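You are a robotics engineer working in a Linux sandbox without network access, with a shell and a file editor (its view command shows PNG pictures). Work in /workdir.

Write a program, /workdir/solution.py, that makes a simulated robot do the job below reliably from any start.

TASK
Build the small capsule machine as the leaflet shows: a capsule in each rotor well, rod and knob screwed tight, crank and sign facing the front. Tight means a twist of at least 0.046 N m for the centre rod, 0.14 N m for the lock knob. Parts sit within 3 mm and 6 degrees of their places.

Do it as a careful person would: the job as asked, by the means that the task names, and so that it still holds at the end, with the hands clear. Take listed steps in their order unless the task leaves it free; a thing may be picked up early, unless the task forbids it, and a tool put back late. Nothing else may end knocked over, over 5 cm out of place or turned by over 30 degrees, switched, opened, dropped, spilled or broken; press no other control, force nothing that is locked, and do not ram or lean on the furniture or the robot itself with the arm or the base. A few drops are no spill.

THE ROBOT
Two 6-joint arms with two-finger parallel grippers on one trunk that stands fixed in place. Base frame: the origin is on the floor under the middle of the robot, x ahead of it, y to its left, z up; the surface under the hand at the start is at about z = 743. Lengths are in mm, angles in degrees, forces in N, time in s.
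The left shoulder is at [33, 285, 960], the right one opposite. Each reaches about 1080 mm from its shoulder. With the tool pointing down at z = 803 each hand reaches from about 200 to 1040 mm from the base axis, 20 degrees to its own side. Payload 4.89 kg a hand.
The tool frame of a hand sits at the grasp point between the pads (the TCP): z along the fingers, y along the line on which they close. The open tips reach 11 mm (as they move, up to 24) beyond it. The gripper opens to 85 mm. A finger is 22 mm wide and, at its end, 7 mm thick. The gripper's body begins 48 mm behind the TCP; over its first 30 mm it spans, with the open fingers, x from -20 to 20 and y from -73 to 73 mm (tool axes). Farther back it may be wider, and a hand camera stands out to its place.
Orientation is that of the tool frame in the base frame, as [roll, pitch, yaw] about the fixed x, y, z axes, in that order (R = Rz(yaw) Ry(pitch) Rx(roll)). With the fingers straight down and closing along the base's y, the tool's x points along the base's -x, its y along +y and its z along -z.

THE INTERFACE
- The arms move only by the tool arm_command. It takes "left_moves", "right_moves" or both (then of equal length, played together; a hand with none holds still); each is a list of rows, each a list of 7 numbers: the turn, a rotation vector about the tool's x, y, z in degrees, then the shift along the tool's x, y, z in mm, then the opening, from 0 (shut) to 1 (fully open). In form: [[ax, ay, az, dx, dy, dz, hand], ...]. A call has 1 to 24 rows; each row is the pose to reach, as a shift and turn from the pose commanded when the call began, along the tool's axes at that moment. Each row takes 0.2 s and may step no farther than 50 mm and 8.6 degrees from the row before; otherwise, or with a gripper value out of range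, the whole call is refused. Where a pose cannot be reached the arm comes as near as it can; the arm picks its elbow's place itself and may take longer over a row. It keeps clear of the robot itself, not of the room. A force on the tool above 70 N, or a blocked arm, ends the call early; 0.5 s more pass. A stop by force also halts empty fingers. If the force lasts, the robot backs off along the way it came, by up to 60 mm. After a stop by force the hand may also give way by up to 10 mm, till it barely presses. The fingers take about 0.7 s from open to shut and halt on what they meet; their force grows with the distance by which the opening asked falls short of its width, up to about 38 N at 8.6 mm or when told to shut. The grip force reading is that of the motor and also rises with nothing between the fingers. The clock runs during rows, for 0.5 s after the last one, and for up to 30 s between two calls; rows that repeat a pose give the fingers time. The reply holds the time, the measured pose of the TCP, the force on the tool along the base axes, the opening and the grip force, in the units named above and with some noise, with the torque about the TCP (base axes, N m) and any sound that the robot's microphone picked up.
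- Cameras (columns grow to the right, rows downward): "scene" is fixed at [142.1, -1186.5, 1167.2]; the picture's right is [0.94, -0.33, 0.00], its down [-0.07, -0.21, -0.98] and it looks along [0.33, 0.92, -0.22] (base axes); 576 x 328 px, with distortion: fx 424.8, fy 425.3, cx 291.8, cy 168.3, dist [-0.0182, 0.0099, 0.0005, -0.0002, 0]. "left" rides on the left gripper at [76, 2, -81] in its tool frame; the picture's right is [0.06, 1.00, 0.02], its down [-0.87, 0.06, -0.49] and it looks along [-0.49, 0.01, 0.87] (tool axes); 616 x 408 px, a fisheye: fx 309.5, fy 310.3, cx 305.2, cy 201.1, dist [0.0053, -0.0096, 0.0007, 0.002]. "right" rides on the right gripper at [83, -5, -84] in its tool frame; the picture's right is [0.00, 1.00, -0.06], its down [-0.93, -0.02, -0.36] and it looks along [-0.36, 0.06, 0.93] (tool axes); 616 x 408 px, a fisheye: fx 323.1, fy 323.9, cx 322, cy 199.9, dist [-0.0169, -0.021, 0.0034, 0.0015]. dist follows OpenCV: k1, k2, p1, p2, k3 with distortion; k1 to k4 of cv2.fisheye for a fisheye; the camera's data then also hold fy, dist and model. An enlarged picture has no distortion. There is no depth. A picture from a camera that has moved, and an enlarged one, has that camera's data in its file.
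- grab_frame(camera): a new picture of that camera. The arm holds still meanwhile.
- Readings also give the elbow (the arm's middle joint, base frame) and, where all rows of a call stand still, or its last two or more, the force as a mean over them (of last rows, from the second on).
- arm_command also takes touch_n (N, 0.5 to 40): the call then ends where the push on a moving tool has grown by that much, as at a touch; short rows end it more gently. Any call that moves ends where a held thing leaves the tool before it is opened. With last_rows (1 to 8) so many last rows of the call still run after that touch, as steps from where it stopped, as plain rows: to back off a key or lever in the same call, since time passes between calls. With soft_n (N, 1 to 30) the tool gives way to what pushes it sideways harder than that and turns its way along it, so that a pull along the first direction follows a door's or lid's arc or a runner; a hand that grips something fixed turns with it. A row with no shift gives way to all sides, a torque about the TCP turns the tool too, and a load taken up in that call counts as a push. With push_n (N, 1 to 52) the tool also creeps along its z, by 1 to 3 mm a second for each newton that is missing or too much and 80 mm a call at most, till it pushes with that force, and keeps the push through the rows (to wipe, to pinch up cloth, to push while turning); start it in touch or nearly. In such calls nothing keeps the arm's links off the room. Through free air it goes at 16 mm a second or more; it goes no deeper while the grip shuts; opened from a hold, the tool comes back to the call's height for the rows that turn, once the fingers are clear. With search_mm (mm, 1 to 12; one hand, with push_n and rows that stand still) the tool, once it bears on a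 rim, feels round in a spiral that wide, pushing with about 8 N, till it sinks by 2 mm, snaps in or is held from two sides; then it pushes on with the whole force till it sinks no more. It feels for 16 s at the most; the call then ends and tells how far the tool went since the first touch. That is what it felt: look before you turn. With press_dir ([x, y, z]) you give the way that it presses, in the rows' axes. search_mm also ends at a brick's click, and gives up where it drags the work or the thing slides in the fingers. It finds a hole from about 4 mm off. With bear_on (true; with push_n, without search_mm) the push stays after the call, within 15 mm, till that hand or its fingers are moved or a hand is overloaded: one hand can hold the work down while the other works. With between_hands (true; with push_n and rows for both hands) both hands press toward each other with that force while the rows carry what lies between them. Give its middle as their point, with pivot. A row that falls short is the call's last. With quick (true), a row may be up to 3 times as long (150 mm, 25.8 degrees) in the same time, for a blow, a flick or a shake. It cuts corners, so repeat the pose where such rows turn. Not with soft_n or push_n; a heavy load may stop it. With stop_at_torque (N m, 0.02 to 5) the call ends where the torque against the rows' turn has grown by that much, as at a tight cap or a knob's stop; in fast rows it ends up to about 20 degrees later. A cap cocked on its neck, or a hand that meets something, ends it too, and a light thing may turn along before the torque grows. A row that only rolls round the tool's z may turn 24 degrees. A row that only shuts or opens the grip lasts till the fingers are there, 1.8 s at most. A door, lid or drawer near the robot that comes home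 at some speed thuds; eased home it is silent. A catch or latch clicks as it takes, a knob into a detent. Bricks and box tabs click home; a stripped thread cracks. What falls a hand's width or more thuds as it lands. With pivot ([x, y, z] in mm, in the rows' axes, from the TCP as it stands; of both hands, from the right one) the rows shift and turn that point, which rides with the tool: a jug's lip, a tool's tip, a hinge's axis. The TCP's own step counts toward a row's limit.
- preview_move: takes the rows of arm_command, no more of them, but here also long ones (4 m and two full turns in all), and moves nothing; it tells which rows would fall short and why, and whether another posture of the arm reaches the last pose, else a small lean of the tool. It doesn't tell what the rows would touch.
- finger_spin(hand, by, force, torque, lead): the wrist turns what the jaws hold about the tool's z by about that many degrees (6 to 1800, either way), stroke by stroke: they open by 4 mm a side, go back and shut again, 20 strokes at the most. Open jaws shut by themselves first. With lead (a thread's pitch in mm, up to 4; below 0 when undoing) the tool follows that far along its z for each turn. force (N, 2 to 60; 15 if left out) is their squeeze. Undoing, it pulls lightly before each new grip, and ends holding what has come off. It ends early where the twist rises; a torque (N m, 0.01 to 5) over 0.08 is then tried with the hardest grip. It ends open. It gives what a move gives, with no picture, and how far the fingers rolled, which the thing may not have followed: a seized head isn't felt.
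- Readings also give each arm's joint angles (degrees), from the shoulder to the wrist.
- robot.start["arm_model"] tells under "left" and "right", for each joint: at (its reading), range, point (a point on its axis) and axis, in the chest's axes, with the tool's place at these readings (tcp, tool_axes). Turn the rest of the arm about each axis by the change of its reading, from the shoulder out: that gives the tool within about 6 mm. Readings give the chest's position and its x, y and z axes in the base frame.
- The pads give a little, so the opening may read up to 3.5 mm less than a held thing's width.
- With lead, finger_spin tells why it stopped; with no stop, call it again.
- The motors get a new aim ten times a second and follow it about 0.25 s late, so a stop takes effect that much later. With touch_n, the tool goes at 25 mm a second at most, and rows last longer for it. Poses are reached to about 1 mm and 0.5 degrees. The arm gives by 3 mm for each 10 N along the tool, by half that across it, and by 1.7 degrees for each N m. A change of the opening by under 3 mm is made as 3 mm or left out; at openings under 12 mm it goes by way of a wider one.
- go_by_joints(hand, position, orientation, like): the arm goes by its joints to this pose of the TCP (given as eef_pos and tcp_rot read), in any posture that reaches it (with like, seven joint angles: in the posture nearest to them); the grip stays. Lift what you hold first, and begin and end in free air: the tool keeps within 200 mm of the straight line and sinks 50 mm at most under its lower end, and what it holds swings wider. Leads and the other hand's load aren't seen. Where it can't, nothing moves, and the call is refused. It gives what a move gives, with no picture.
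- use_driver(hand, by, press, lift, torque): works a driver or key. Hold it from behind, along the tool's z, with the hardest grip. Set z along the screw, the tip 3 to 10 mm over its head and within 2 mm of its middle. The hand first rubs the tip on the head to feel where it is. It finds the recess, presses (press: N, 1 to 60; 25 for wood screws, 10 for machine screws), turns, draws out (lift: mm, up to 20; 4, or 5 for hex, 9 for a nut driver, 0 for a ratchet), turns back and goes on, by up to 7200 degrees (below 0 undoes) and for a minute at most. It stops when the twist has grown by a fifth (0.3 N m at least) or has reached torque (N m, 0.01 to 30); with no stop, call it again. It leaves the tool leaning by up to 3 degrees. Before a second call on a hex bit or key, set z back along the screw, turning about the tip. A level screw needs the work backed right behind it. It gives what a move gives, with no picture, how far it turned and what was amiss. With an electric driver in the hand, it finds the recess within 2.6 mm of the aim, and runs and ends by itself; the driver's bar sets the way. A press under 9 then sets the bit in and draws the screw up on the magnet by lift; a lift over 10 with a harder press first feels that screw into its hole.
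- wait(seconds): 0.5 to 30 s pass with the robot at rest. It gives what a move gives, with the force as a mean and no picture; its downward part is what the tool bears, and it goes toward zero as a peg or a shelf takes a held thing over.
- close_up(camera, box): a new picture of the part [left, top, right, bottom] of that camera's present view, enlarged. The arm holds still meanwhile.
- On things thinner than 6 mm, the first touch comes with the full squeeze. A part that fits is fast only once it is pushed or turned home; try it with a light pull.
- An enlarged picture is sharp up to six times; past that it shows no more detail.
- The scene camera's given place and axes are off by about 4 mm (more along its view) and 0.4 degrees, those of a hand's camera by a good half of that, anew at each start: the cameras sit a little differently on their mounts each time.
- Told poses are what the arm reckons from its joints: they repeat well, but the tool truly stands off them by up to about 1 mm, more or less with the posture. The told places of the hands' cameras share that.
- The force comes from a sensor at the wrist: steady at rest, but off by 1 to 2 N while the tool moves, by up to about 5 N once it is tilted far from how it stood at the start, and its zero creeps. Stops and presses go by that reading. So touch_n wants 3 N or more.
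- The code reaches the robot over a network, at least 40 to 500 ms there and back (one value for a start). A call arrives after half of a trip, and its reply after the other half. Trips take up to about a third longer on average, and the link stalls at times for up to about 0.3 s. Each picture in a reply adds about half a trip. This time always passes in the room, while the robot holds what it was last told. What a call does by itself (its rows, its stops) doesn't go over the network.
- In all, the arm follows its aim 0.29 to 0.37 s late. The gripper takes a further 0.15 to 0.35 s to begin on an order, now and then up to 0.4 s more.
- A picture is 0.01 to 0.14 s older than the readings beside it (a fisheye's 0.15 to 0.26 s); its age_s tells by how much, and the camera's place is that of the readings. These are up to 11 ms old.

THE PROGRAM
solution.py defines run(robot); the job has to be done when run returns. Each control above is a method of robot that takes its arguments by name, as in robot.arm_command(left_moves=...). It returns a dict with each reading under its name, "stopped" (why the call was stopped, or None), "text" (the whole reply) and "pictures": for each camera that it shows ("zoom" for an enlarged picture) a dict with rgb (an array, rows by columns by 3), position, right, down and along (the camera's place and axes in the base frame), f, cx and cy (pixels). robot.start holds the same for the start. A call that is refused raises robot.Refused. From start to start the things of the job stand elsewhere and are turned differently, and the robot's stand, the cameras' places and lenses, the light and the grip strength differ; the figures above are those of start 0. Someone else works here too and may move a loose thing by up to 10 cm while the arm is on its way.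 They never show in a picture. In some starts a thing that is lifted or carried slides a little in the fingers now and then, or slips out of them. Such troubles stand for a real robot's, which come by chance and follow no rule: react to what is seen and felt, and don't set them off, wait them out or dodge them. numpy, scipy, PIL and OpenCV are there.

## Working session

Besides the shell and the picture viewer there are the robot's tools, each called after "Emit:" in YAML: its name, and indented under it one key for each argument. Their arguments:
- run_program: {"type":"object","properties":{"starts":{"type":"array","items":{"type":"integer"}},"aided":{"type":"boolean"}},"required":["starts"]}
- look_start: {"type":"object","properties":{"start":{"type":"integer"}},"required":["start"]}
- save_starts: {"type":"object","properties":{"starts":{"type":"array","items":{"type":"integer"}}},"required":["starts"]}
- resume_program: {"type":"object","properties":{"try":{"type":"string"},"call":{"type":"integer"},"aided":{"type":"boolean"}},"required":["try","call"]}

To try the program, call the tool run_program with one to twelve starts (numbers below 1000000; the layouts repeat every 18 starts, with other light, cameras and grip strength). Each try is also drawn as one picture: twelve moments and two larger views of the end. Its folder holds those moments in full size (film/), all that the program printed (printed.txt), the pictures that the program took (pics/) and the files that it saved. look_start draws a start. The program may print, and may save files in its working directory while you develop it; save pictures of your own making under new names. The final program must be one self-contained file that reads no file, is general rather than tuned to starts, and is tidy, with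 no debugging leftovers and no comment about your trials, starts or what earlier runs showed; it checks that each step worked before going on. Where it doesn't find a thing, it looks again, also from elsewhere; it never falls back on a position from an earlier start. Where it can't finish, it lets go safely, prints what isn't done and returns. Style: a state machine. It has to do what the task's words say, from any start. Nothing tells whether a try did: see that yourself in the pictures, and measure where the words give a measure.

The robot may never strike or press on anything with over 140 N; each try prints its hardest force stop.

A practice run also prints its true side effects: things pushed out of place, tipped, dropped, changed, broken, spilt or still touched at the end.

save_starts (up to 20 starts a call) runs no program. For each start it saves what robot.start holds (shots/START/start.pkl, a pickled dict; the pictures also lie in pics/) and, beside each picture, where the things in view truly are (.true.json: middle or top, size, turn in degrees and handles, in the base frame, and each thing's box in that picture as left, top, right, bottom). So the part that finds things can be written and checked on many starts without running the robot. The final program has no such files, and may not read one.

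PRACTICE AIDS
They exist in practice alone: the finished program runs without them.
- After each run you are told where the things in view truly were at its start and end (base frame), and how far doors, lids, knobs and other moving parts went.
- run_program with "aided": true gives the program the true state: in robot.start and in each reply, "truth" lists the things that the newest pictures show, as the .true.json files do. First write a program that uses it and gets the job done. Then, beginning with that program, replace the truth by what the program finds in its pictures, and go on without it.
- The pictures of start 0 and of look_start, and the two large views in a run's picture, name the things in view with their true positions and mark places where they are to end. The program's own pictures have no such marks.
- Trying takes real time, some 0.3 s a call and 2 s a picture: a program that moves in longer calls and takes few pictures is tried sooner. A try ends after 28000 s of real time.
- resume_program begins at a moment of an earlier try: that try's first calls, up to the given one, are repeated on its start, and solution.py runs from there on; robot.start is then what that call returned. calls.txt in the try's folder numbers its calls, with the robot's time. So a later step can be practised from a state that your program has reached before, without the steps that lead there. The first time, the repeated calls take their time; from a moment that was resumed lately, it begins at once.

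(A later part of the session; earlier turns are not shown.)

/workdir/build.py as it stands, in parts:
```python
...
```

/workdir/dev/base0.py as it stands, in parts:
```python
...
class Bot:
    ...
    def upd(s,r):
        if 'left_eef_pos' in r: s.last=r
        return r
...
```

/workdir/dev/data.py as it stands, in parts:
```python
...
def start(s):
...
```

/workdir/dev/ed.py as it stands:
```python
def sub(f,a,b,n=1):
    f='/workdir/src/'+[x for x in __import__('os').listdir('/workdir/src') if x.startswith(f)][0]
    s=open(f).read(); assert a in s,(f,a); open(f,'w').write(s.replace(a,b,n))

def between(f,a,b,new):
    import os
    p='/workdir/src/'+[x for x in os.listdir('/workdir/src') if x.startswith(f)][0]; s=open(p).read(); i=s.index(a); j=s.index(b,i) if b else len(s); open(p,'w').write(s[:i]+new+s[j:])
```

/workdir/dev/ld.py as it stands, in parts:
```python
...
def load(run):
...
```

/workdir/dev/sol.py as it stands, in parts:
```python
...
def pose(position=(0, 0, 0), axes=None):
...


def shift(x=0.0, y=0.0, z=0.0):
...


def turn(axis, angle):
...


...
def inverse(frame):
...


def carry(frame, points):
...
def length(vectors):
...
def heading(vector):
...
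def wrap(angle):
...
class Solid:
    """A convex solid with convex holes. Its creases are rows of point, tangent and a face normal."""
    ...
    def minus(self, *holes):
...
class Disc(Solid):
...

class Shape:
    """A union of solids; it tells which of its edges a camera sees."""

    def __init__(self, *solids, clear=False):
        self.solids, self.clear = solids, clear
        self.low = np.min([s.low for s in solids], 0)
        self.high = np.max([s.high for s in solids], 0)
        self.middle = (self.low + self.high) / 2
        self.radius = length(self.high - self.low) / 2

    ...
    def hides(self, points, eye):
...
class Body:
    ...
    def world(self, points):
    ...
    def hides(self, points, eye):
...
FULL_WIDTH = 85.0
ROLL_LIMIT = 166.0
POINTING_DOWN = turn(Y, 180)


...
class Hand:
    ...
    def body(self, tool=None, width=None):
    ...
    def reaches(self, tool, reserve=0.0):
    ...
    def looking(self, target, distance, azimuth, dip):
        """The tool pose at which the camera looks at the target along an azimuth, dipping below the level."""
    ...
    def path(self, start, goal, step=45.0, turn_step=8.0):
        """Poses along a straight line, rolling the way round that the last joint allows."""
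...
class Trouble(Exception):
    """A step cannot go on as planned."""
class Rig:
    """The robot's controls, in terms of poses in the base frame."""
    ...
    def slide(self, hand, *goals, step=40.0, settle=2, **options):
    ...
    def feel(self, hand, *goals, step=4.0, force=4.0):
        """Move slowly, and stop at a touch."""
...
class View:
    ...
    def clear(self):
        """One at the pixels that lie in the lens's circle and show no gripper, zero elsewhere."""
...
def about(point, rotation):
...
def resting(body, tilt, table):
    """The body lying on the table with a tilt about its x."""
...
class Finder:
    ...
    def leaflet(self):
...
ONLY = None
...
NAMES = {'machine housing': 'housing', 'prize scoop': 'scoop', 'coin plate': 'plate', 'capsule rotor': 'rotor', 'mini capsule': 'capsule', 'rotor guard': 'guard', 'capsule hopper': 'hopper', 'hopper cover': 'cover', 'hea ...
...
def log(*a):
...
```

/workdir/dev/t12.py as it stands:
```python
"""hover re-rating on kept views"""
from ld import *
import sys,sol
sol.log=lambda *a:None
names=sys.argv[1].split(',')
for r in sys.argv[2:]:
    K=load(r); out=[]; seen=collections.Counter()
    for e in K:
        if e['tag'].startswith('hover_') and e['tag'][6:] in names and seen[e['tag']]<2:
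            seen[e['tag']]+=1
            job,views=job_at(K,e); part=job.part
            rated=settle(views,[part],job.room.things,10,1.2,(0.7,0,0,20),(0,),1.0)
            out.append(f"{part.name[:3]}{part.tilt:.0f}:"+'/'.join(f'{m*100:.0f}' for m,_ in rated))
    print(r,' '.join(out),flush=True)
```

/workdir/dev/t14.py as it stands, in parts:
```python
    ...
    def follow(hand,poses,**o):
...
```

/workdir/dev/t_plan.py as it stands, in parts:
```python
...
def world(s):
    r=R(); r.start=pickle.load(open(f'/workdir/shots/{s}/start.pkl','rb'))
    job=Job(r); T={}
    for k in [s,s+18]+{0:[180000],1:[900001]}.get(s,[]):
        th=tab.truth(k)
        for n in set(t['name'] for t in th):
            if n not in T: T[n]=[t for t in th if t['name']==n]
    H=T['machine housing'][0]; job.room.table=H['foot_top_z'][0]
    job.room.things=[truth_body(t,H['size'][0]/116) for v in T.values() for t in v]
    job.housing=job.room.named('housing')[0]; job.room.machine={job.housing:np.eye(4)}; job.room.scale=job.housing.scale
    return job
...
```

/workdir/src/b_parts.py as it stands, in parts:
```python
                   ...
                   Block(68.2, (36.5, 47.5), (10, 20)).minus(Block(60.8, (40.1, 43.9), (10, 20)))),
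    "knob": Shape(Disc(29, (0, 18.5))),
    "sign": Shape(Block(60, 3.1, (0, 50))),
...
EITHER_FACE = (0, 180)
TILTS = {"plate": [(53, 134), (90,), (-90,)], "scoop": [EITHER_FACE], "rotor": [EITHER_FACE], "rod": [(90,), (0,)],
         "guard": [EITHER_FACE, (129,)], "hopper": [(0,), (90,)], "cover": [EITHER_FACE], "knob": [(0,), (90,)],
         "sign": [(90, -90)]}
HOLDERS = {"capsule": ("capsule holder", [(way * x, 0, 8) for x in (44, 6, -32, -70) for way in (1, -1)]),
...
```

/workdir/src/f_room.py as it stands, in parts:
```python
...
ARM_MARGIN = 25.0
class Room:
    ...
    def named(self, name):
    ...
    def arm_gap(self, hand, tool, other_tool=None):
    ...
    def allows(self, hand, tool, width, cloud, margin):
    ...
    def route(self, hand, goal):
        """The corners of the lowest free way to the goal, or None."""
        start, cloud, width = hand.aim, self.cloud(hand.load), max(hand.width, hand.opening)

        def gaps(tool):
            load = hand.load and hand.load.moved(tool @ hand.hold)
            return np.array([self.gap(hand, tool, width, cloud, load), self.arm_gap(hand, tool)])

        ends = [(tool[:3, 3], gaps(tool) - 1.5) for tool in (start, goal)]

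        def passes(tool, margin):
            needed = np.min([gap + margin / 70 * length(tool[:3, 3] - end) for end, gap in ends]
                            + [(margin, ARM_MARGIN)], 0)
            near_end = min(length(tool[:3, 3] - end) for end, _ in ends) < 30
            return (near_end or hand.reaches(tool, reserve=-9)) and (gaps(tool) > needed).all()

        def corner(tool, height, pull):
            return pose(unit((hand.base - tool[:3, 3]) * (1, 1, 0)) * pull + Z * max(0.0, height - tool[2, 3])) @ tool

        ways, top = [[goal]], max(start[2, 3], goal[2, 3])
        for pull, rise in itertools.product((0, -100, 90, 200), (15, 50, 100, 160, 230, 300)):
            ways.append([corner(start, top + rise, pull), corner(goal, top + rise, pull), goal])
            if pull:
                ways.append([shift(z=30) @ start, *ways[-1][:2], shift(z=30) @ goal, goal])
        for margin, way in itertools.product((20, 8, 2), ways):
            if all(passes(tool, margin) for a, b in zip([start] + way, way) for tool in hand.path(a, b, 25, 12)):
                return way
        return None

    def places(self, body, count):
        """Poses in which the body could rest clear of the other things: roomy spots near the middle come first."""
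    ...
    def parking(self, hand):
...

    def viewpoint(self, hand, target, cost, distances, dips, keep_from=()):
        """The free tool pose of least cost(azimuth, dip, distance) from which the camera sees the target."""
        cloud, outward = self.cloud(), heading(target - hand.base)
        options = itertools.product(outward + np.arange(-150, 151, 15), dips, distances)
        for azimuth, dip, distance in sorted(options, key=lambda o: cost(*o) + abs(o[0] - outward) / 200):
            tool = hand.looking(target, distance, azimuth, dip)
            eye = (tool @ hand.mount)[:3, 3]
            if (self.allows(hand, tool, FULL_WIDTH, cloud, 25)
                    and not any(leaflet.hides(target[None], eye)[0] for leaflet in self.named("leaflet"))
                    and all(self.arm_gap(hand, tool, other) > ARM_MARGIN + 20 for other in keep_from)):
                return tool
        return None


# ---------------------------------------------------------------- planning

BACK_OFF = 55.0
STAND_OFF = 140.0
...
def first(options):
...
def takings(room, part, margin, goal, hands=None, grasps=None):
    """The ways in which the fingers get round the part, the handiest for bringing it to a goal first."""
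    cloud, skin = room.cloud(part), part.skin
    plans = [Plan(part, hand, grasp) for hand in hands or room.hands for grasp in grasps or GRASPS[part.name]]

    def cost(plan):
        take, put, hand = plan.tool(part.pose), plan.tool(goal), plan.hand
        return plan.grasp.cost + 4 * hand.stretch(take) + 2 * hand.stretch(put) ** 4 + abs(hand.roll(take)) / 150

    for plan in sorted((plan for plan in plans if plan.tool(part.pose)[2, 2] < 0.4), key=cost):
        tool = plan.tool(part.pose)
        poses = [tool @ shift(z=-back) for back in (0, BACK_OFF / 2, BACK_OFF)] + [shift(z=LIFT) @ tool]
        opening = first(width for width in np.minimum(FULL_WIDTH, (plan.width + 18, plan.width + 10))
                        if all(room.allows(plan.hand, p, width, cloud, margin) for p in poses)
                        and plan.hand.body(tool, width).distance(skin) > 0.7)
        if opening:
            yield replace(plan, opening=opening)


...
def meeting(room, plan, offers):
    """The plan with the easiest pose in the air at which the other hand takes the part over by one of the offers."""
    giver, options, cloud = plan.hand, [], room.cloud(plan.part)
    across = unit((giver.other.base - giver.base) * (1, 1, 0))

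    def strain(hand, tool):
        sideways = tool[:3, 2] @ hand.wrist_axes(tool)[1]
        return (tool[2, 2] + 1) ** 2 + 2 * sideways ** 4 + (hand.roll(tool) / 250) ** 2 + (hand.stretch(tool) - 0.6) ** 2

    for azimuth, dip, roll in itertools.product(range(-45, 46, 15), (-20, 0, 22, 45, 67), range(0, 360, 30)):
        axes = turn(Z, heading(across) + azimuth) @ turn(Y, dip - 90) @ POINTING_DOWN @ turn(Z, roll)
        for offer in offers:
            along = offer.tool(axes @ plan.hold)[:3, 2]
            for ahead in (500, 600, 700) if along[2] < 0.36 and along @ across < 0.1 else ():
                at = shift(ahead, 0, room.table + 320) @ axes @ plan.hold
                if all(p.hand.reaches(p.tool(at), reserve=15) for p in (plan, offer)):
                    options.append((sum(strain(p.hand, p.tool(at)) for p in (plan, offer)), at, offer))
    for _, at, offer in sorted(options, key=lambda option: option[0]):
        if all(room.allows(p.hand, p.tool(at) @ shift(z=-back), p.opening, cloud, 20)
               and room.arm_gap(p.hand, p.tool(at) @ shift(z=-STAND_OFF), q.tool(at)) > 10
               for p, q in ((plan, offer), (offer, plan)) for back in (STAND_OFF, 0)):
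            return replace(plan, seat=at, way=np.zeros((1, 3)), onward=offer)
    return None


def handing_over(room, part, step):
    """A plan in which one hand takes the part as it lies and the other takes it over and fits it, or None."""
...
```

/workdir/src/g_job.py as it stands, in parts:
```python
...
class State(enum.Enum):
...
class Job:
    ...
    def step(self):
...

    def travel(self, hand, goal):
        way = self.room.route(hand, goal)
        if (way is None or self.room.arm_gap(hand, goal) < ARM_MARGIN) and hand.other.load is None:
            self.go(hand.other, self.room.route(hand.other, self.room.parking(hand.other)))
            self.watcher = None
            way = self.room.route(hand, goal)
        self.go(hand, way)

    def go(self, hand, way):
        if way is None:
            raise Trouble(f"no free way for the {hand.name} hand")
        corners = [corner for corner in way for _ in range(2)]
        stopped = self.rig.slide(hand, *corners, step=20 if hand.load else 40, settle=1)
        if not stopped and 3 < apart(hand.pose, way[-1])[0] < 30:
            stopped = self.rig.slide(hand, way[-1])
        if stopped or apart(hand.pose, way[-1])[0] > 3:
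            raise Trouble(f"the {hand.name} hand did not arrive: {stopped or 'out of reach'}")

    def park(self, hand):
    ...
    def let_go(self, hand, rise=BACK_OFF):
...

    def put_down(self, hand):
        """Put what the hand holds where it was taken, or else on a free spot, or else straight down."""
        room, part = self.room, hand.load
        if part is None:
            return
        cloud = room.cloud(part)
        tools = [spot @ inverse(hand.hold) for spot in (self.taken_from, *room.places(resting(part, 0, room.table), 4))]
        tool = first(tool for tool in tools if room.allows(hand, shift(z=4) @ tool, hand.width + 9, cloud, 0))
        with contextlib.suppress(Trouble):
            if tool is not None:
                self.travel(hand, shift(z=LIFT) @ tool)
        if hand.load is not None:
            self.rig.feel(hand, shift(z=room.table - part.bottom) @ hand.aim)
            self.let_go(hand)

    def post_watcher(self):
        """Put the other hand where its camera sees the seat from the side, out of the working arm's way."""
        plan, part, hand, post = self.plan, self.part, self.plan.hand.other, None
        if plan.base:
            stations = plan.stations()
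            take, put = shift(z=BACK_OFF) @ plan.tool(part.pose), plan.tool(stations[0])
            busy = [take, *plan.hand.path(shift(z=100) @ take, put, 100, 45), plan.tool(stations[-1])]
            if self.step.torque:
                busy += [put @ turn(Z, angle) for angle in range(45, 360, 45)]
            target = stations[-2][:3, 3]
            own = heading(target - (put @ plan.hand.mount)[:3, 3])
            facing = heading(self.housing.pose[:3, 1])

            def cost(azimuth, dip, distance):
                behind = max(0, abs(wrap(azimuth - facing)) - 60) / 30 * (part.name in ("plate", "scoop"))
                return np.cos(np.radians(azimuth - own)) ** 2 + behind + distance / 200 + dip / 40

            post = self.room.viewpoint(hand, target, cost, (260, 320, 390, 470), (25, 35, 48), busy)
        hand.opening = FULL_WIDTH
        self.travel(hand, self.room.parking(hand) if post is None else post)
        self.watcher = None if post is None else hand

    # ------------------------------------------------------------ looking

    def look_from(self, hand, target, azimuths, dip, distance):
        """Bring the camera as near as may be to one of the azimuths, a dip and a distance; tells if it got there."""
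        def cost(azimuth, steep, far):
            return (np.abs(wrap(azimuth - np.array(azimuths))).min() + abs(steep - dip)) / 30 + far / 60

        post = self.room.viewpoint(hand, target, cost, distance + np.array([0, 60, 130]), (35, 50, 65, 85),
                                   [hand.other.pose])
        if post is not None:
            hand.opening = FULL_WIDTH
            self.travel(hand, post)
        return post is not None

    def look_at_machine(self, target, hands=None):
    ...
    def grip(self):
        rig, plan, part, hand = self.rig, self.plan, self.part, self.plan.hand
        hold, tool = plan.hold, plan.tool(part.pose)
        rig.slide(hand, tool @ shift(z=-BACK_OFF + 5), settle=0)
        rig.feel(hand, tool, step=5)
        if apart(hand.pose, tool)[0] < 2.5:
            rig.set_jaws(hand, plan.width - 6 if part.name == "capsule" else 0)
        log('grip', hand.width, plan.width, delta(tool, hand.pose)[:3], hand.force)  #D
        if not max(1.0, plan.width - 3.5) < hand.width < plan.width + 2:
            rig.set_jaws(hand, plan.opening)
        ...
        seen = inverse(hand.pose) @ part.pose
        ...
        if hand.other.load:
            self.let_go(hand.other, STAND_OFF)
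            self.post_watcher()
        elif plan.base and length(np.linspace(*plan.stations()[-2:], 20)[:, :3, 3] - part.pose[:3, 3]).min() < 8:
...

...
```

```bash
cd /workdir/dev; export OMP_NUM_THREADS=1; python3 - <<'E'
from ed import *
sub('f_','itertools.product((0, -100, 90, 200), (15,','itertools.product((0, -100, 90, -220, 200), (15,')
between('f_','    def viewpoint(','# ---------------------------------------------------------------- planning','''    def viewpoints(self, hand, target, cost, distances, dips, keep_from=()):
        """The free tool poses from which the camera sees the target, by their cost(azimuth, dip, distance)."""
        cloud, outward = self.cloud(), heading(target - hand.base)
        options = itertools.product(outward + np.arange(-150, 151, 15), dips, distances)
        for azimuth, dip, distance in sorted(options, key=lambda o: cost(*o) + abs(o[0] - outward) / 200):
            tool = hand.looking(target, distance, azimuth, dip)
            eye = (tool @ hand.mount)[:3, 3]
            if (self.allows(hand, tool, FULL_WIDTH, cloud, 25)
                    and not any(leaflet.hides(target[None], eye)[0] for leaflet in self.named("leaflet"))
                    and all(self.arm_gap(hand, tool, other) > ARM_MARGIN + 20 for other in keep_from)):
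                yield tool


''')
sub('f_','''    cloud, skin = room.cloud(part), part.skin
''','''    cloud, skin, parked = room.cloud(part), part.skin, {hand: room.parking(hand.other) for hand in room.hands}
''')
sub('f_','''        if opening:
            yield''','''        if opening and all(room.arm_gap(plan.hand, shift(z=up) @ tool, parked[plan.hand]) > 15 for up in (0, 130)):
            yield''')
sub('f_','''if all(p.hand.reaches(p.tool(at), reserve=15) for p in (plan, offer)):''','''if all(p.hand.reaches(p.tool(at) @ shift(z=-STAND_OFF), reserve=22) for p in (plan, offer)):''')
between('g_','    def travel(self','    def go(self','''    def clear_way(self, hand, goal):
        """A free way to the goal, or None; the other hand is parked if that helps."""
        room, other = self.room, hand.other
        way = room.route(hand, goal)
        if (way is None or room.arm_gap(hand, goal) < ARM_MARGIN) and other.load is None:
            self.go(other, room.route(other, room.parking(other)))
            self.watcher = None
            way = room.route(hand, goal)
        return way

    def travel(self, hand, goal):
        self.go(hand, self.clear_way(hand, goal))

    def visit(self, hand, posts):
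        """Take the open hand to the first of a few posts that it finds a way to; tells if there was one."""
        hand.opening = FULL_WIDTH
        way = first(self.clear_way(hand, post) for post in itertools.islice(posts, 0, 20, 4))
        if way:
            self.go(hand, way)
        return bool(way)

''')
between('g_','    def post_watcher','    # ------------------------------------------------------------ looking','''    def post_watcher(self):
        """Put the other hand where its camera sees the seat from the side, out of the working arm's way."""
        plan, part, hand, posts = self.plan, self.part, self.plan.hand.other, ()
        if plan.base:
            stations = plan.stations()
            take, put = shift(z=BACK_OFF) @ plan.tool(part.pose), plan.tool(stations[0])
            busy = [take, *plan.hand.path(shift(z=100) @ take, put, 100, 45), plan.tool(stations[-1])]
            if self.step.torque:
                busy += [put @ turn(Z, angle) for angle in range(45, 360, 45)]
            target = stations[-2][:3, 3]
            own = heading(target - (put @ plan.hand.mount)[:3, 3])
            facing = heading(self.housing.pose[:3, 1])

            def cost(azimuth, dip, distance):
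                behind = max(0, abs(wrap(azimuth - facing)) - 60) / 30 * (part.name in ("plate", "scoop"))
                return np.cos(np.radians(azimuth - own)) ** 2 + behind + distance / 200 + dip / 40

            posts = self.room.viewpoints(hand, target, cost, (260, 320, 390, 470), (25, 35, 48), busy)
        self.watcher = hand if self.visit(hand, posts) else None
        if self.watcher is None:
            self.park(hand)

''')
sub('g_','''        post = self.room.viewpoint(hand, target, cost, distance + np.array([0, 60, 130]), (35, 50, 65, 85),
                                   [hand.other.pose])
        if post is not None:
            hand.opening = FULL_WIDTH
            self.travel(hand, post)
        return post is not None
''','''        return self.visit(hand, self.room.viewpoints(hand, target, cost, distance + np.array([0, 60, 130]),
                                                     (35, 50, 65, 85), [hand.other.pose]))
''')
sub('g_','''            self.let_go(hand.other, STAND_OFF)
            self.post_watcher()''','''            self.let_go(hand.other, STAND_OFF)
            self.park(hand.other)''')
sub('g_','''        rig.feel(hand, tool, step=5)
        if apart''','''        rig.feel(hand, tool, step=5)
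        if hand.body(tool, plan.width).bottom < self.room.table + 2:
            tool = shift(z=self.feel_table(hand) - self.room.table) @ tool
            rig.slide(hand, tool)
        if apart''')
sub('g_','''    def put_down(self''','''    def feel_table(self, hand):
        """Lower the open finger tips onto the table; gives its height as this hand reckons it."""
        unloaded = hand.force[2]
        self.rig.feel(hand, shift(z=self.room.table - hand.body().bottom - 4) @ hand.aim, step=0.7, force=3)
        return hand.body().bottom - GIVE * (hand.force[2] - unloaded)

    def put_down(self''')
sub('c_','ROLL_LIMIT = 166.0\n','ROLL_LIMIT = 166.0\nGIVE = 0.0\n')
E
cd ..; python3 build.py offline; cd dev; (timeout 400 python3 t_plan.py 0 1 2 3 4 5 6 7 8 > /tmp/a.txt 2>&1; timeout 200 python3 t14.py 4 pla134 gua180 gua129 hop90 >> /tmp/a.txt 2>&1 ) & timeout 400 python3 t_plan.py 9 10 11 12 13 14 15 16 17;  timeout 100 python3 t14.py 2 pla134 sco180; timeout 100 python3 t14.py 3 kno90; wait; cat /tmp/a.txt; grep -h -B3 -A1 "slipped" ../runs/01[34]*/log.txt | cut -c1-220
```

```text
9 pl:r sc:l ro:r ro:r ca:l ca:l ca:l ca:l gu:r ho:r co:r kn:l si:r 5
10 [housing:l>758,23/38] pl:r sc:r ro:r ro:l ca:l ca:l ca:l ca:l gu:l ho:l co:l kn:l si:r 7
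11 [housing:r>600,-36/-6] pl:r sc:r ro:l ro:r ca:r ca:r ca:r ca:l gu:r ho:r co:r kn:l si:r 10
12 pl:r sc:r ro:l ro:l ca:l ca:l ca:l ca:l gu:l ho:r co:r [knob:l>440,-60/147] kn:r si:r 5
13 [housing:l>637,122/65] pl:l sc:l ro:l ro:l ca:l ca:l ca:l ca:l gu:l ho:r co:r kn:l si:r 10
14 [housing:l>758,-43/144] pl:r [scoop:l>500,-40/-125] sc:l ro:l ro:l ca:l ca:l ca:l ca:l gu:l ho:r co:r kn:l si:r 14
15 [housing:l>583,-42/-115] pl:r sc:l ro:l ro:l ca:l ca:l ca:l ca:l gu:l ho:r co:r kn:l si:r 12
16 pl:r sc:r ro:r ro:r ca:l ca:l ca:r ca:r gu:l ho:r co:r kn:l si:r 6
17 [housing:l>662,97/-141] pl:r sc:l ro:r ro:l ca:l ca:l ca:l ca:l gu:l ho:l co:l kn:l si:r 12
2 pla134[pl:lO]6 sco180[sc:lO]7
3 kno90[!!no hand ca@626,287 t0]3
0 pl:r sc:l ro:l ro:l ca:l ca:l ca:l ca:l gu:l ho:r co:r kn:l si:r 7
1 [housing:l>577,38/131] pl:r sc:l ro:l ro:l ca:l ca:l ca:l ca:l gu:l ho:r co:r kn:l si:r 6
2 [housing:l>697,-38/59] pl:r [scoop:l>520,-40/-126] sc:r ro:l ro:l ca:l ca:l ca:l ca:l gu:r ho:r co:r kn:l si:r 10
3 [housing:l>617,-118/60] pl:r sc:r ro:r ro:r ca:r ca:r ca:l ca:l gu:r ho:r co:r kn:l si:r 10
4 [housing:r>762,-197/-41] pl:r sc:r ro:r ro:r ca:r ca:r ca:r ca:r gu:r ho:r co:r kn:r si:r 9
5 [housing:l>543,201/-68] pl:r sc:l ro:r ro:l ca:l ca:l ca:l ca:l gu:r ho:r co:l kn:l si:r 6
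6 [housing:l>576,-20/92] pl:r sc:l ro:r ro:l ca:l ca:l ca:l ca:l gu:l ho:r co:l kn:r si:r 5
7 pl:r sc:l ro:l ro:l ca:l ca:l ca:l ca:l gu:r ho:r co:r kn:l si:r 4
8 pl:r sc:r ro:l ro:r ca:l ca:l ca:l ca:l gu:l ho:r co:r kn:l si:r 4
4 pla134[pl:lO]7 gua180[gu:lO]6 gua129[gu:rO]12 hop90[ho:rS !!no free wa@469,-17 t8]11
331  1161s 1435r grip 2.9 2.8 [-0.07 0.01 0.00] [-0.50 -0.10 0.80]
332  1163s 1437r -- CARRY sign
333  1167s 1442r    > arm_command (heard: thud stopped in row 16 (right hand): the held thing left the tool; the commanded pose is now the measured one)
333  1167s 1442r TROUBLE it slipped out of the fingers
333  1167s 1442r -- RECOVER sign
--
 59   148s  191r grip 52.0 53.0 [0.02 0.61 -0.57] [0.20 1.70 -0.60]
 60   150s  192r -- CARRY scoop
 61   152s  196r    > arm_command (stopped in row 4 (left hand): the held thing left the tool; the commanded pose is now the measured one)
 61   152s  196r TROUBLE it slipped out of the fingers
 61   152s  196r -- RECOVER scoop
--
 42   118s  302r grip 13.3 13.5 [-0.33 -0.07 0.08] [-1.90 -0.90 0.30]
 43   120s  304r -- CARRY plate
 44   121s  304r    > arm_command (stopped in row 4 (left hand): the held thing left the tool; the commanded pose is now the measured one)
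 44   121s  304r TROUBLE it slipped out of the fingers
 44   121s  304r -- RECOVER plate
```

```bash
cd /workdir/dev; export OMP_NUM_THREADS=1; python3 - <<'E'
from ed import *
sub('a_','''class Shape:
''','''class Dome(Ball):
    """A low bulge that shows no edge."""

    outline = Solid.outline


class Shape:
''')
sub('b_','Shape(Disc(29, (0, 18.5))),','Shape(Disc(29, (0, 18.5)).minus(Disc(6.2, (0, 10))), Dome(8, (0, 0, 17))),')
sub('b_','"knob": [(0,), (90,)],\n         "sign"','\n         "knob": [EITHER_FACE, (90,)], "sign"')
sub('b_','[EITHER_FACE], \n','[EITHER_FACE],\n')
sub('g_','''        return hand.body().bottom - GIVE''','''        log('table felt', hand.body().bottom - self.room.table, hand.force[2] - unloaded)  #D
        return hand.body().bottom - GIVE''')
import pickle
K={}
for s in range(18):
    d=pickle.load(open(f'/workdir/shots/{s}/start.pkl','rb')); K[s]=[round(float(x)) for x in (*d['left_eef_pos'],*d['right_eef_pos'])]
print(K)
open('keys.py','w').write(f'KEYS = {K}\n')
E
cat keys.py > x_drop.py; cat >> x_drop.py <<'E'
SCEN = {0: dict(plate=3, scoop=1), 9: dict(rotor=1, capsule=1), 8: dict(rotor=0, rod=2, guard=2), 16: dict(hopper=1, cover=1, sign=2), 7: dict(rod=1, knob=2), 12: dict(rotor=0, capsule=1)}
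_run = run; _bring = Job.bring; _align = Job.align; _approach = Job.approach
def run(robot):
    global ONLY
    here = np.r_[robot.start['left_eef_pos'], robot.start['right_eef_pos']]
    s = min(SCEN, key=lambda k: length(here - KEYS[k])); drops = SCEN[s]; ONLY = list(drops); rng = np.random.default_rng(s); done = collections.Counter()
    log('scenario', s)
    def bring(self):
        plan, hand = self.plan, self.plan.hand; key = len(self.steps)
        if self.part.name == 'knob' and done['flip'] == 1 and plan.base:
            done['flip'] = 2; self.taken_from = self.room.places(resting(self.part, 0, self.room.table), 1)[0]; raise Trouble('test: flipped')
        if plan.base and done[key] < drops.get(self.part.name, 0):
            done[key] += 1
            way = self.clear_way(hand, plan.stations()[0] @ inverse(hand.hold))
            poses = [p for a, b in zip([hand.aim] + way, way) for p in hand.path(a, b, 20)]
            k = int(rng.integers(4, max(5, min(len(poses) - 2, 16)))); part = hand.load; hand.load = None
            self.rig.follow(hand, poses[:k - 3]); hand.opening = hand.width + 9; self.rig.follow(hand, poses[k - 3:k])
            log('DROP', part.name, carry(hand.pose @ hand.hold, part.shape.middle) - self.room.table * Z)
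            raise Trouble('test: dropped')
        return _bring(self)
    def approach(self):
        r = _approach(self)
        if self.part.name == 'knob' and not done['flip']:
            done['flip'] = 1; self.part.pose = about(self.part.world((0, 0, 9.25)), turn(X, 180)) @ self.part.pose
            p = self.plan = handing_over(self.room, self.part, self.step); self.post_watcher(); p.hand.opening = p.opening; self.travel(p.hand, p.tool(p.part.pose) @ shift(z=-BACK_OFF))
        return r
    def align(self):
        return State.END if self.part.name == 'knob' else _align(self)
    Job.bring = bring; Job.align = align; Job.approach = approach
    if 'scoop' not in drops: Job.inspect = lambda self: State.END
    _audit = audit
    def audit2(job):
        _audit(job); log('truth', [(t['name'][-6:], t['centre'], t['tilt'], t['yaw']) for t in _TRUTH['all'].values() if job.steps and NAMES[t['name']] == job.step.part]); _TRUTH['all'].clear()
    globals()['audit'] = audit2; _TRUTH['all'] = {}; _frame = Rig.frame
    def frame(self, hand):
        v = _frame(self, hand); _TRUTH['all'].update({(t['name'], *t['centre']): t for t in _TRUTH.get('last') or () if t['name'] in NAMES}); return v
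    Rig.frame = frame
    _run(robot)
E
cd ..; python3 build.py extra=dev/x_drop.py; cd dev; python3 t12.py knob 015_start96 015_start93 015_start98 015_start104 015_start107 014_start76 014_start82
```

```text
{0: [528, 189, 1099, 607, -206, 1030], 1: [580, 428, 1083, 543, -141, 1073], 2: [570, 255, 1044, 583, -197, 1041], 3: [550, 108, 1019, 638, -343, 1015], 4: [566, 193, 1115, 612, -294, 1068], 5: [558, 50, 1084, 550, -474, 1041], 6: [601, 388, 1020, 642, -264, 1079], 7: [524, 200, 1064, 593, -214, 1110], 8: [541, 148, 1025, 594, -263, 1032], 9: [584, 192, 1054, 520, -208, 1041], 10: [640, 369, 1118, 631, -268, 1110], 11: [553, 93, 1061, 532, -382, 1083], 12: [558, 329, 1063, 614, -136, 1088], 13: [583, 423, 1101, 551, -102, 1041], 14: [678, 339, 1086, 534, -170, 1100], 15: [615, 286, 1075, 636, -246, 1073], 16: [606, 143, 1032, 674, -402, 1064], 17: [681, 416, 1029, 602, -237, 1092]}
015_start96 kno-0:51/46
015_start93 kno0:50/45
015_start98 kno0:50/45
015_start104 kno0:50/44
015_start107 kno0:50/44
014_start76 kno0:52/47
014_start82 kno-0:50/46
```

Emit:
run_program:
  starts: [0,9,8,16,7,12]
  aided: true

```text
start 0: the program ran to its end; ended at 680 s after 249 calls; force stops 0; side effects: wr coin plate was dropped, not set down; picture: runs/016_start0/film.png
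truly, at the start (base frame, mm): machine housing middle [626.0, -64.0, 796.0], turned -172.0 degrees; prize scoop middle [486.0, 14.0, 754.0], turned -174.0 degrees; coin plate middle [579.0, -164.0, 752.0], turned -23.0 degrees; capsule rotor middle [488.0, 135.0, 757.0], turned 47.0 degrees; mini capsule middle [701.0, 225.0, 764.0], turned -170.0 degrees; mini capsule middle [701.0, 190.0, 764.0], turned 7.0 degrees; mini capsule middle [700.0, 155.0, 764.0], turned 157.0 degrees; mini capsule middle [700.0, 119.0, 764.0], turned -67.0 degrees; rotor guard middle [490.0, 325.0, 753.0], turned 116.0 degrees; capsule hopper middle [740.0, -195.0, 783.0], turned -71.0 degrees; hopper cover middle [633.0, -345.0, 754.0], turned 165.0 degrees; header sign middle [431.0, -257.0, 770.0], turned 61.0 degrees; centre rod middle [700.0, 84.0, 791.0], turned -56.0 degrees; lock knob middle [515.0, 243.0, 753.0], turned 104.0 degrees; slotted holder middle [450.0, -223.0, 751.0], turned -119.0 degrees; capsule holder middle [701.0, 160.0, 751.0], turned -91.0 degrees
truly, at the end (base frame, mm): machine housing middle [629.0, -68.0, 796.0], turned -174.0 degrees; prize scoop middle [624.0, -33.0, 759.0], turned 6.0 degrees; coin plate middle [623.0, -8.0, 801.0], turned -174.0 degrees; capsule rotor middle [488.0, 135.0, 757.0], turned 47.0 degrees; mini capsule middle [701.0, 225.0, 764.0], turned -170.0 degrees; mini capsule middle [701.0, 190.0, 764.0], turned 7.0 degrees; mini capsule middle [700.0, 155.0, 764.0], turned 157.0 degrees; mini capsule middle [700.0, 119.0, 764.0], turned -67.0 degrees; rotor guard middle [490.0, 325.0, 753.0], turned 116.0 degrees; capsule hopper middle [740.0, -195.0, 783.0], turned -71.0 degrees; hopper cover middle [646.0, -354.0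, 754.0], turned 149.0 degrees; header sign middle [431.0, -257.0, 770.0], turned 61.0 degrees; centre rod middle [700.0, 84.0, 791.0], turned -56.0 degrees; lock knob middle [515.0, 243.0, 753.0], turned 104.0 degrees; slotted holder middle [450.0, -223.0, 751.0], turned -119.0 degrees
  0     0s    0r scenario 0
CARRY: test: dropped
CARRY: test: dropped
CARRY: test: dropped
PLAN: no hand can bring the plate to its seat
CARRY: test: dropped
The machine is built.

start 9: the program ran to its end; ended at 786 s after 339 calls; force stops 0; side effects: none; picture: runs/016_start9/film.png
truly, at the start (base frame, mm): machine housing middle [709.0, -110.0, 788.0], turned -165.0 degrees; prize scoop middle [882.0, 34.0, 746.0], turned -107.0 degrees; coin plate middle [563.0, -187.0, 743.0], turned 131.0 degrees; capsule rotor middle [645.0, 95.0, 749.0], turned -42.0 degrees; mini capsule middle [803.0, 214.0, 755.0], turned -71.0 degrees; mini capsule middle [799.0, 178.0, 755.0], turned -179.0 degrees; mini capsule middle [795.0, 143.0, 755.0], turned -81.0 degrees; mini capsule middle [791.0, 107.0, 755.0], turned -136.0 degrees; rotor guard middle [648.0, -271.0, 744.0], turned -17.0 degrees; capsule hopper middle [885.0, -162.0, 775.0], turned 89.0 degrees; hopper cover middle [827.0, -488.0, 745.0], turned 48.0 degrees; header sign middle [587.0, -438.0, 762.0], turned 79.0 degrees; centre rod middle [786.0, 72.0, 783.0], turned -94.0 degrees; lock knob middle [713.0, 283.0, 744.0], turned -53.0 degrees; slotted holder middle [595.0, -399.0, 742.0], turned -101.0 degrees; capsule holder middle [796.0, 148.0, 742.0], turned -97.0 degrees
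truly, at the end (base frame, mm): machine housing middle [748.0, -166.0, 788.0], turned -167.0 degrees; prize scoop middle [882.0, 34.0, 746.0], turned -107.0 degrees; coin plate middle [563.0, -187.0, 743.0], turned 131.0 degrees; capsule rotor middle [749.0, -169.0, 829.0], turned -77.0 degrees; mini capsule middle [777.0, -163.0, 828.0], turned -79.0 degrees; mini capsule middle [742.0, -140.0, 828.0], turned 159.0 degrees; mini capsule middle [755.0, -197.0, 828.0], turned -87.0 degrees; mini capsule middle [721.0, -176.0, 828.0], turned -159.0 degrees; rotor guard middle [648.0, -271.0, 744.0], turned -17.0 degrees; capsule hopper middle [885.0, -162.0, 775.0], turned 89.0 degrees; hopper cover middle [827.0, -488.0, 745.0], turned 48.0 degrees; header sign middle [587.0, -438.0, 762.0], turned 79.0 degrees; centre rod middle [804.0, 80.0, 782.0], turned -71.0 degrees; lock knob middle [713.0, 283.0, 744.0], turned -53.0 degrees; slotted holder middle [595.0, -399.0, 742.0], turned -101.0 degrees
  0     0s    0r scenario 9
CARRY: test: dropped
CARRY: test: dropped
CARRY: test: dropped
APPROACH: the left hand did not arrive: out of reach
GRIP: the fingers missed the capsule
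CARRY: test: dropped
CARRY: test: dropped
The machine is built.

start 8: the program ran to its end; ended at 546 s after 232 calls; force stops 0; side effects: none; picture: runs/016_start8/film.png
truly, at the start (base frame, mm): machine housing middle [453.0, -87.0, 795.0], turned 6.0 degrees; prize scoop middle [514.0, -312.0, 751.0], turned 168.0 degrees; coin plate middle [557.0, -232.0, 748.0], turned 47.0 degrees; capsule rotor middle [459.0, 41.0, 754.0], turned 37.0 degrees; mini capsule middle [602.0, 147.0, 761.0], turned -64.0 degrees; mini capsule middle [621.0, 115.0, 761.0], turned 123.0 degrees; mini capsule middle [639.0, 82.0, 761.0], turned -107.0 degrees; mini capsule middle [657.0, 49.0, 761.0], turned -34.0 degrees; rotor guard middle [466.0, 177.0, 749.0], turned 150.0 degrees; capsule hopper middle [674.0, -92.0, 781.0], turned 94.0 degrees; hopper cover middle [635.0, -468.0, 750.0], turned 20.0 degrees; header sign middle [422.0, -506.0, 768.0], turned 66.0 degrees; centre rod middle [675.0, 17.0, 789.0], turned -136.0 degrees; lock knob middle [496.0, 335.0, 749.0], turned 164.0 degrees; capsule holder middle [636.0, 87.0, 747.0], turned -61.0 degrees; leaflet middle [862.0, 165.0, 867.0], turned -94.0 degrees
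truly, at the end (base frame, mm): machine housing middle [453.0, -87.0, 795.0], turned 6.0 degrees; prize scoop middle [514.0, -312.0, 751.0], turned 168.0 degrees; coin plate middle [557.0, -232.0, 748.0], turned 47.0 degrees; capsule rotor middle [453.0, -83.0, 837.0], turned 5.0 degrees; mini capsule middle [602.0, 147.0, 761.0], turned -64.0 degrees; mini capsule middle [621.0, 115.0, 761.0], turned 123.0 degrees; mini capsule middle [639.0, 82.0, 761.0], turned -107.0 degrees; mini capsule middle [657.0, 49.0, 761.0], turned -34.0 degrees; rotor guard middle [466.0, 177.0, 749.0], turned 150.0 degrees; capsule hopper middle [674.0, -92.0, 781.0], turned 94.0 degrees; hopper cover middle [638.0, -469.0, 750.0], turned 21.0 degrees; header sign middle [422.0, -506.0, 768.0], turned 66.0 degrees; centre rod middle [646.0, -23.0, 745.0], turned -89.0 degrees; lock knob middle [496.0, 335.0, 749.0], turned 164.0 degrees; slotted holder middle [439.0, -468.0, 747.0], turned -114.0 degrees
  0     0s    0r scenario 8
CARRY: test: dropped
GRIP: the fingers missed the rod
GRIP: the fingers missed the rod
APPROACH: the rod is not where it was
APPROACH: the rod is not where it was
GRIP: the fingers missed the rod
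APPROACH: the rod is not where it was
Not done: rod, guard

start 16: the program ran to its end; ended at 686 s after 297 calls; force stops 0; side effects: wr sign was dropped, not set down; picture: runs/016_start16/film.png
truly, at the start (base frame, mm): machine housing middle [437.0, -161.0, 800.0], turned -148.0 degrees; prize scoop middle [605.0, -139.0, 757.0], turned -43.0 degrees; coin plate middle [426.0, -281.0, 755.0], turned -14.0 degrees; capsule rotor middle [461.0, 55.0, 760.0], turned -149.0 degrees; mini capsule middle [633.0, 173.0, 767.0], turned 155.0 degrees; mini capsule middle [635.0, 137.0, 767.0], turned -135.0 degrees; mini capsule middle [637.0, 101.0, 767.0], turned -3.0 degrees; mini capsule middle [639.0, 65.0, 767.0], turned -19.0 degrees; rotor guard middle [397.0, 232.0, 756.0], turned 13.0 degrees; capsule hopper middle [595.0, -321.0, 786.0], turned 29.0 degrees; hopper cover middle [634.0, -558.0, 756.0], turned 68.0 degrees; header sign middle [384.0, -451.0, 774.0], turned 62.0 degrees; centre rod middle [641.0, 29.0, 794.0], turned 59.0 degrees; lock knob middle [504.0, 187.0, 756.0], turned -117.0 degrees; capsule holder middle [637.0, 107.0, 754.0], turned -87.0 degrees; leaflet middle [885.0, 78.0, 878.0], turned -86.0 degrees
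truly, at the end (base frame, mm): machine housing middle [437.0, -161.0, 800.0], turned -149.0 degrees; prize scoop middle [614.0, -131.0, 757.0], turned -44.0 degrees; coin plate middle [426.0, -281.0, 755.0], turned -14.0 degrees; capsule rotor middle [461.0, 55.0, 760.0], turned -149.0 degrees; mini capsule middle [633.0, 173.0, 767.0], turned 155.0 degrees; mini capsule middle [635.0, 137.0, 767.0], turned -135.0 degrees; mini capsule middle [637.0, 101.0, 767.0], turned -3.0 degrees; mini capsule middle [639.0, 65.0, 767.0], turned -19.0 degrees; rotor guard middle [397.0, 232.0, 756.0], turned 13.0 degrees; capsule hopper middle [439.0, -163.0, 867.0], turned 121.0 degrees; hopper cover middle [439.0, -162.0, 912.0], turned -149.0 degrees; header sign middle [417.0, -428.0, 763.0], turned 83.0 degrees; centre rod middle [641.0, 29.0, 794.0], turned 59.0 degrees; lock knob middle [504.0, 187.0, 756.0], turned -117.0 degrees; slotted holder middle [403.0, -416.0, 754.0], turned -118.0 degrees
  0     0s    0r scenario 16
CARRY: test: dropped
CARRY: test: dropped
CARRY: test: dropped
APPROACH: the sign is not where it was
APPROACH: the sign is not where it was
GRIP: the fingers missed the sign
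GRIP: the fingers missed the sign
GRIP: the fingers missed the sign
GRIP: the fingers missed the sign
Not done: sign

start 7: the program ran to its end; ended at 813 s after 332 calls; force stops 0; side effects: none; picture: runs/016_start7/film.png
truly, at the start (base frame, mm): machine housing middle [579.0, -63.0, 790.0], turned -10.0 degrees; prize scoop middle [506.0, 289.0, 749.0], turned 109.0 degrees; coin plate middle [420.0, -366.0, 747.0], turned 98.0 degrees; capsule rotor middle [476.0, 64.0, 752.0], turned -134.0 degrees; mini capsule middle [686.0, 196.0, 759.0], turned -67.0 degrees; mini capsule middle [691.0, 161.0, 759.0], turned -9.0 degrees; mini capsule middle [695.0, 126.0, 759.0], turned 134.0 degrees; mini capsule middle [700.0, 91.0, 759.0], turned -124.0 degrees; rotor guard middle [408.0, -100.0, 747.0], turned 26.0 degrees; capsule hopper middle [743.0, -164.0, 777.0], turned -90.0 degrees; hopper cover middle [623.0, -438.0, 748.0], turned -45.0 degrees; header sign middle [476.0, -266.0, 765.0], turned 97.0 degrees; centre rod middle [704.0, 56.0, 785.0], turned -13.0 degrees; lock knob middle [632.0, 244.0, 748.0], turned -105.0 degrees; capsule holder middle [695.0, 131.0, 745.0], turned -83.0 degrees; slotted holder middle [471.0, -227.0, 745.0], turned -83.0 degrees
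truly, at the end (base frame, mm): machine housing middle [562.0, -125.0, 790.0], turned 2.0 degrees; prize scoop middle [506.0, 289.0, 749.0], turned 109.0 degrees; coin plate middle [420.0, -366.0, 747.0], turned 98.0 degrees; capsule rotor middle [476.0, 61.0, 752.0], turned -134.0 degrees; mini capsule middle [686.0, 196.0, 759.0], turned -67.0 degrees; mini capsule middle [691.0, 161.0, 759.0], turned -9.0 degrees; mini capsule middle [695.0, 126.0, 759.0], turned 134.0 degrees; mini capsule middle [700.0, 91.0, 759.0], turned -124.0 degrees; rotor guard middle [408.0, -100.0, 747.0], turned 26.0 degrees; capsule hopper middle [743.0, -164.0, 777.0], turned -90.0 degrees; hopper cover middle [496.0, 94.0, 766.0], turned -111.0 degrees; header sign middle [476.0, -266.0, 765.0], turned 97.0 degrees; centre rod middle [591.0, -96.0, 825.0], turned -74.0 degrees; lock knob middle [632.0, 244.0, 748.0], turned -105.0 degrees; slotted holder middle [471.0, -227.0, 745.0], turned -83.0 degrees
  0     0s    0r scenario 7
CARRY: test: dropped
GRIP: the fingers missed the rod
APPROACH: the rod is not where it was
CARRY: the left hand did not arrive: out of reach
Not done: rod, knob

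start 12: the program ran to its end; ended at 700 s after 282 calls; force stops 0; side effects: none; picture: runs/016_start12/film.png
truly, at the start (base frame, mm): machine housing middle [577.0, 23.0, 791.0], turned -93.0 degrees; prize scoop middle [446.0, -13.0, 747.0], turned 106.0 degrees; coin plate middle [505.0, -452.0, 745.0], turned 41.0 degrees; capsule rotor middle [380.0, 149.0, 750.0], turned -14.0 degrees; mini capsule middle [477.0, 266.0, 749.0], turned 112.0 degrees; mini capsule middle [550.0, 262.0, 758.0], turned -159.0 degrees; mini capsule middle [542.0, 226.0, 758.0], turned 175.0 degrees; mini capsule middle [534.0, 189.0, 758.0], turned -65.0 degrees; rotor guard middle [414.0, 344.0, 746.0], turned -129.0 degrees; capsule hopper middle [609.0, -139.0, 777.0], turned -148.0 degrees; hopper cover middle [809.0, -288.0, 747.0], turned 84.0 degrees; header sign middle [507.0, -259.0, 764.0], turned 131.0 degrees; centre rod middle [526.0, 153.0, 786.0], turned 69.0 degrees; lock knob middle [362.0, 382.0, 746.0], turned 147.0 degrees; leaflet middle [726.0, 401.0, 875.0], turned -68.0 degrees; capsule holder middle [543.0, 231.0, 744.0], turned -103.0 degrees
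truly, at the end (base frame, mm): machine housing middle [577.0, 23.0, 791.0], turned -93.0 degrees; prize scoop middle [446.0, -13.0, 747.0], turned 106.0 degrees; coin plate middle [505.0, -452.0, 745.0], turned 41.0 degrees; capsule rotor middle [582.0, 23.0, 834.0], turned -4.0 degrees; mini capsule middle [477.0, 266.0, 749.0], turned 112.0 degrees; mini capsule middle [612.0, 21.0, 833.0], turned 167.0 degrees; mini capsule middle [534.0, 189.0, 758.0], turned 159.0 degrees; mini capsule middle [1024.0, -541.0, 749.0], turned 40.0 degrees; rotor guard middle [414.0, 344.0, 746.0], turned -129.0 degrees; capsule hopper middle [609.0, -139.0, 777.0], turned -148.0 degrees; hopper cover middle [809.0, -288.0, 747.0], turned 84.0 degrees; header sign middle [507.0, -259.0, 764.0], turned 131.0 degrees; centre rod middle [526.0, 147.0, 786.0], turned 66.0 degrees; lock knob middle [362.0, 382.0, 746.0], turned 147.0 degrees; slotted holder middle [480.0, -228.0, 744.0], turned -49.0 degrees; capsule holder middle [544.0, 232.0, 744.0], turned -103.0 degrees
  0     0s    0r scenario 12
APPROACH: the rotor is not where it was
CARRY: test: dropped
Not seen: capsule
CARRY: test: dropped
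GRIP: the fingers missed the capsule
GRIP: the fingers missed the capsule
GRIP: the fingers missed the capsule
GRIP: the fingers missed the capsule
GRIP: the fingers missed the capsule
GRIP: the fingers missed the capsule
Not done: capsule, capsule, capsule
```

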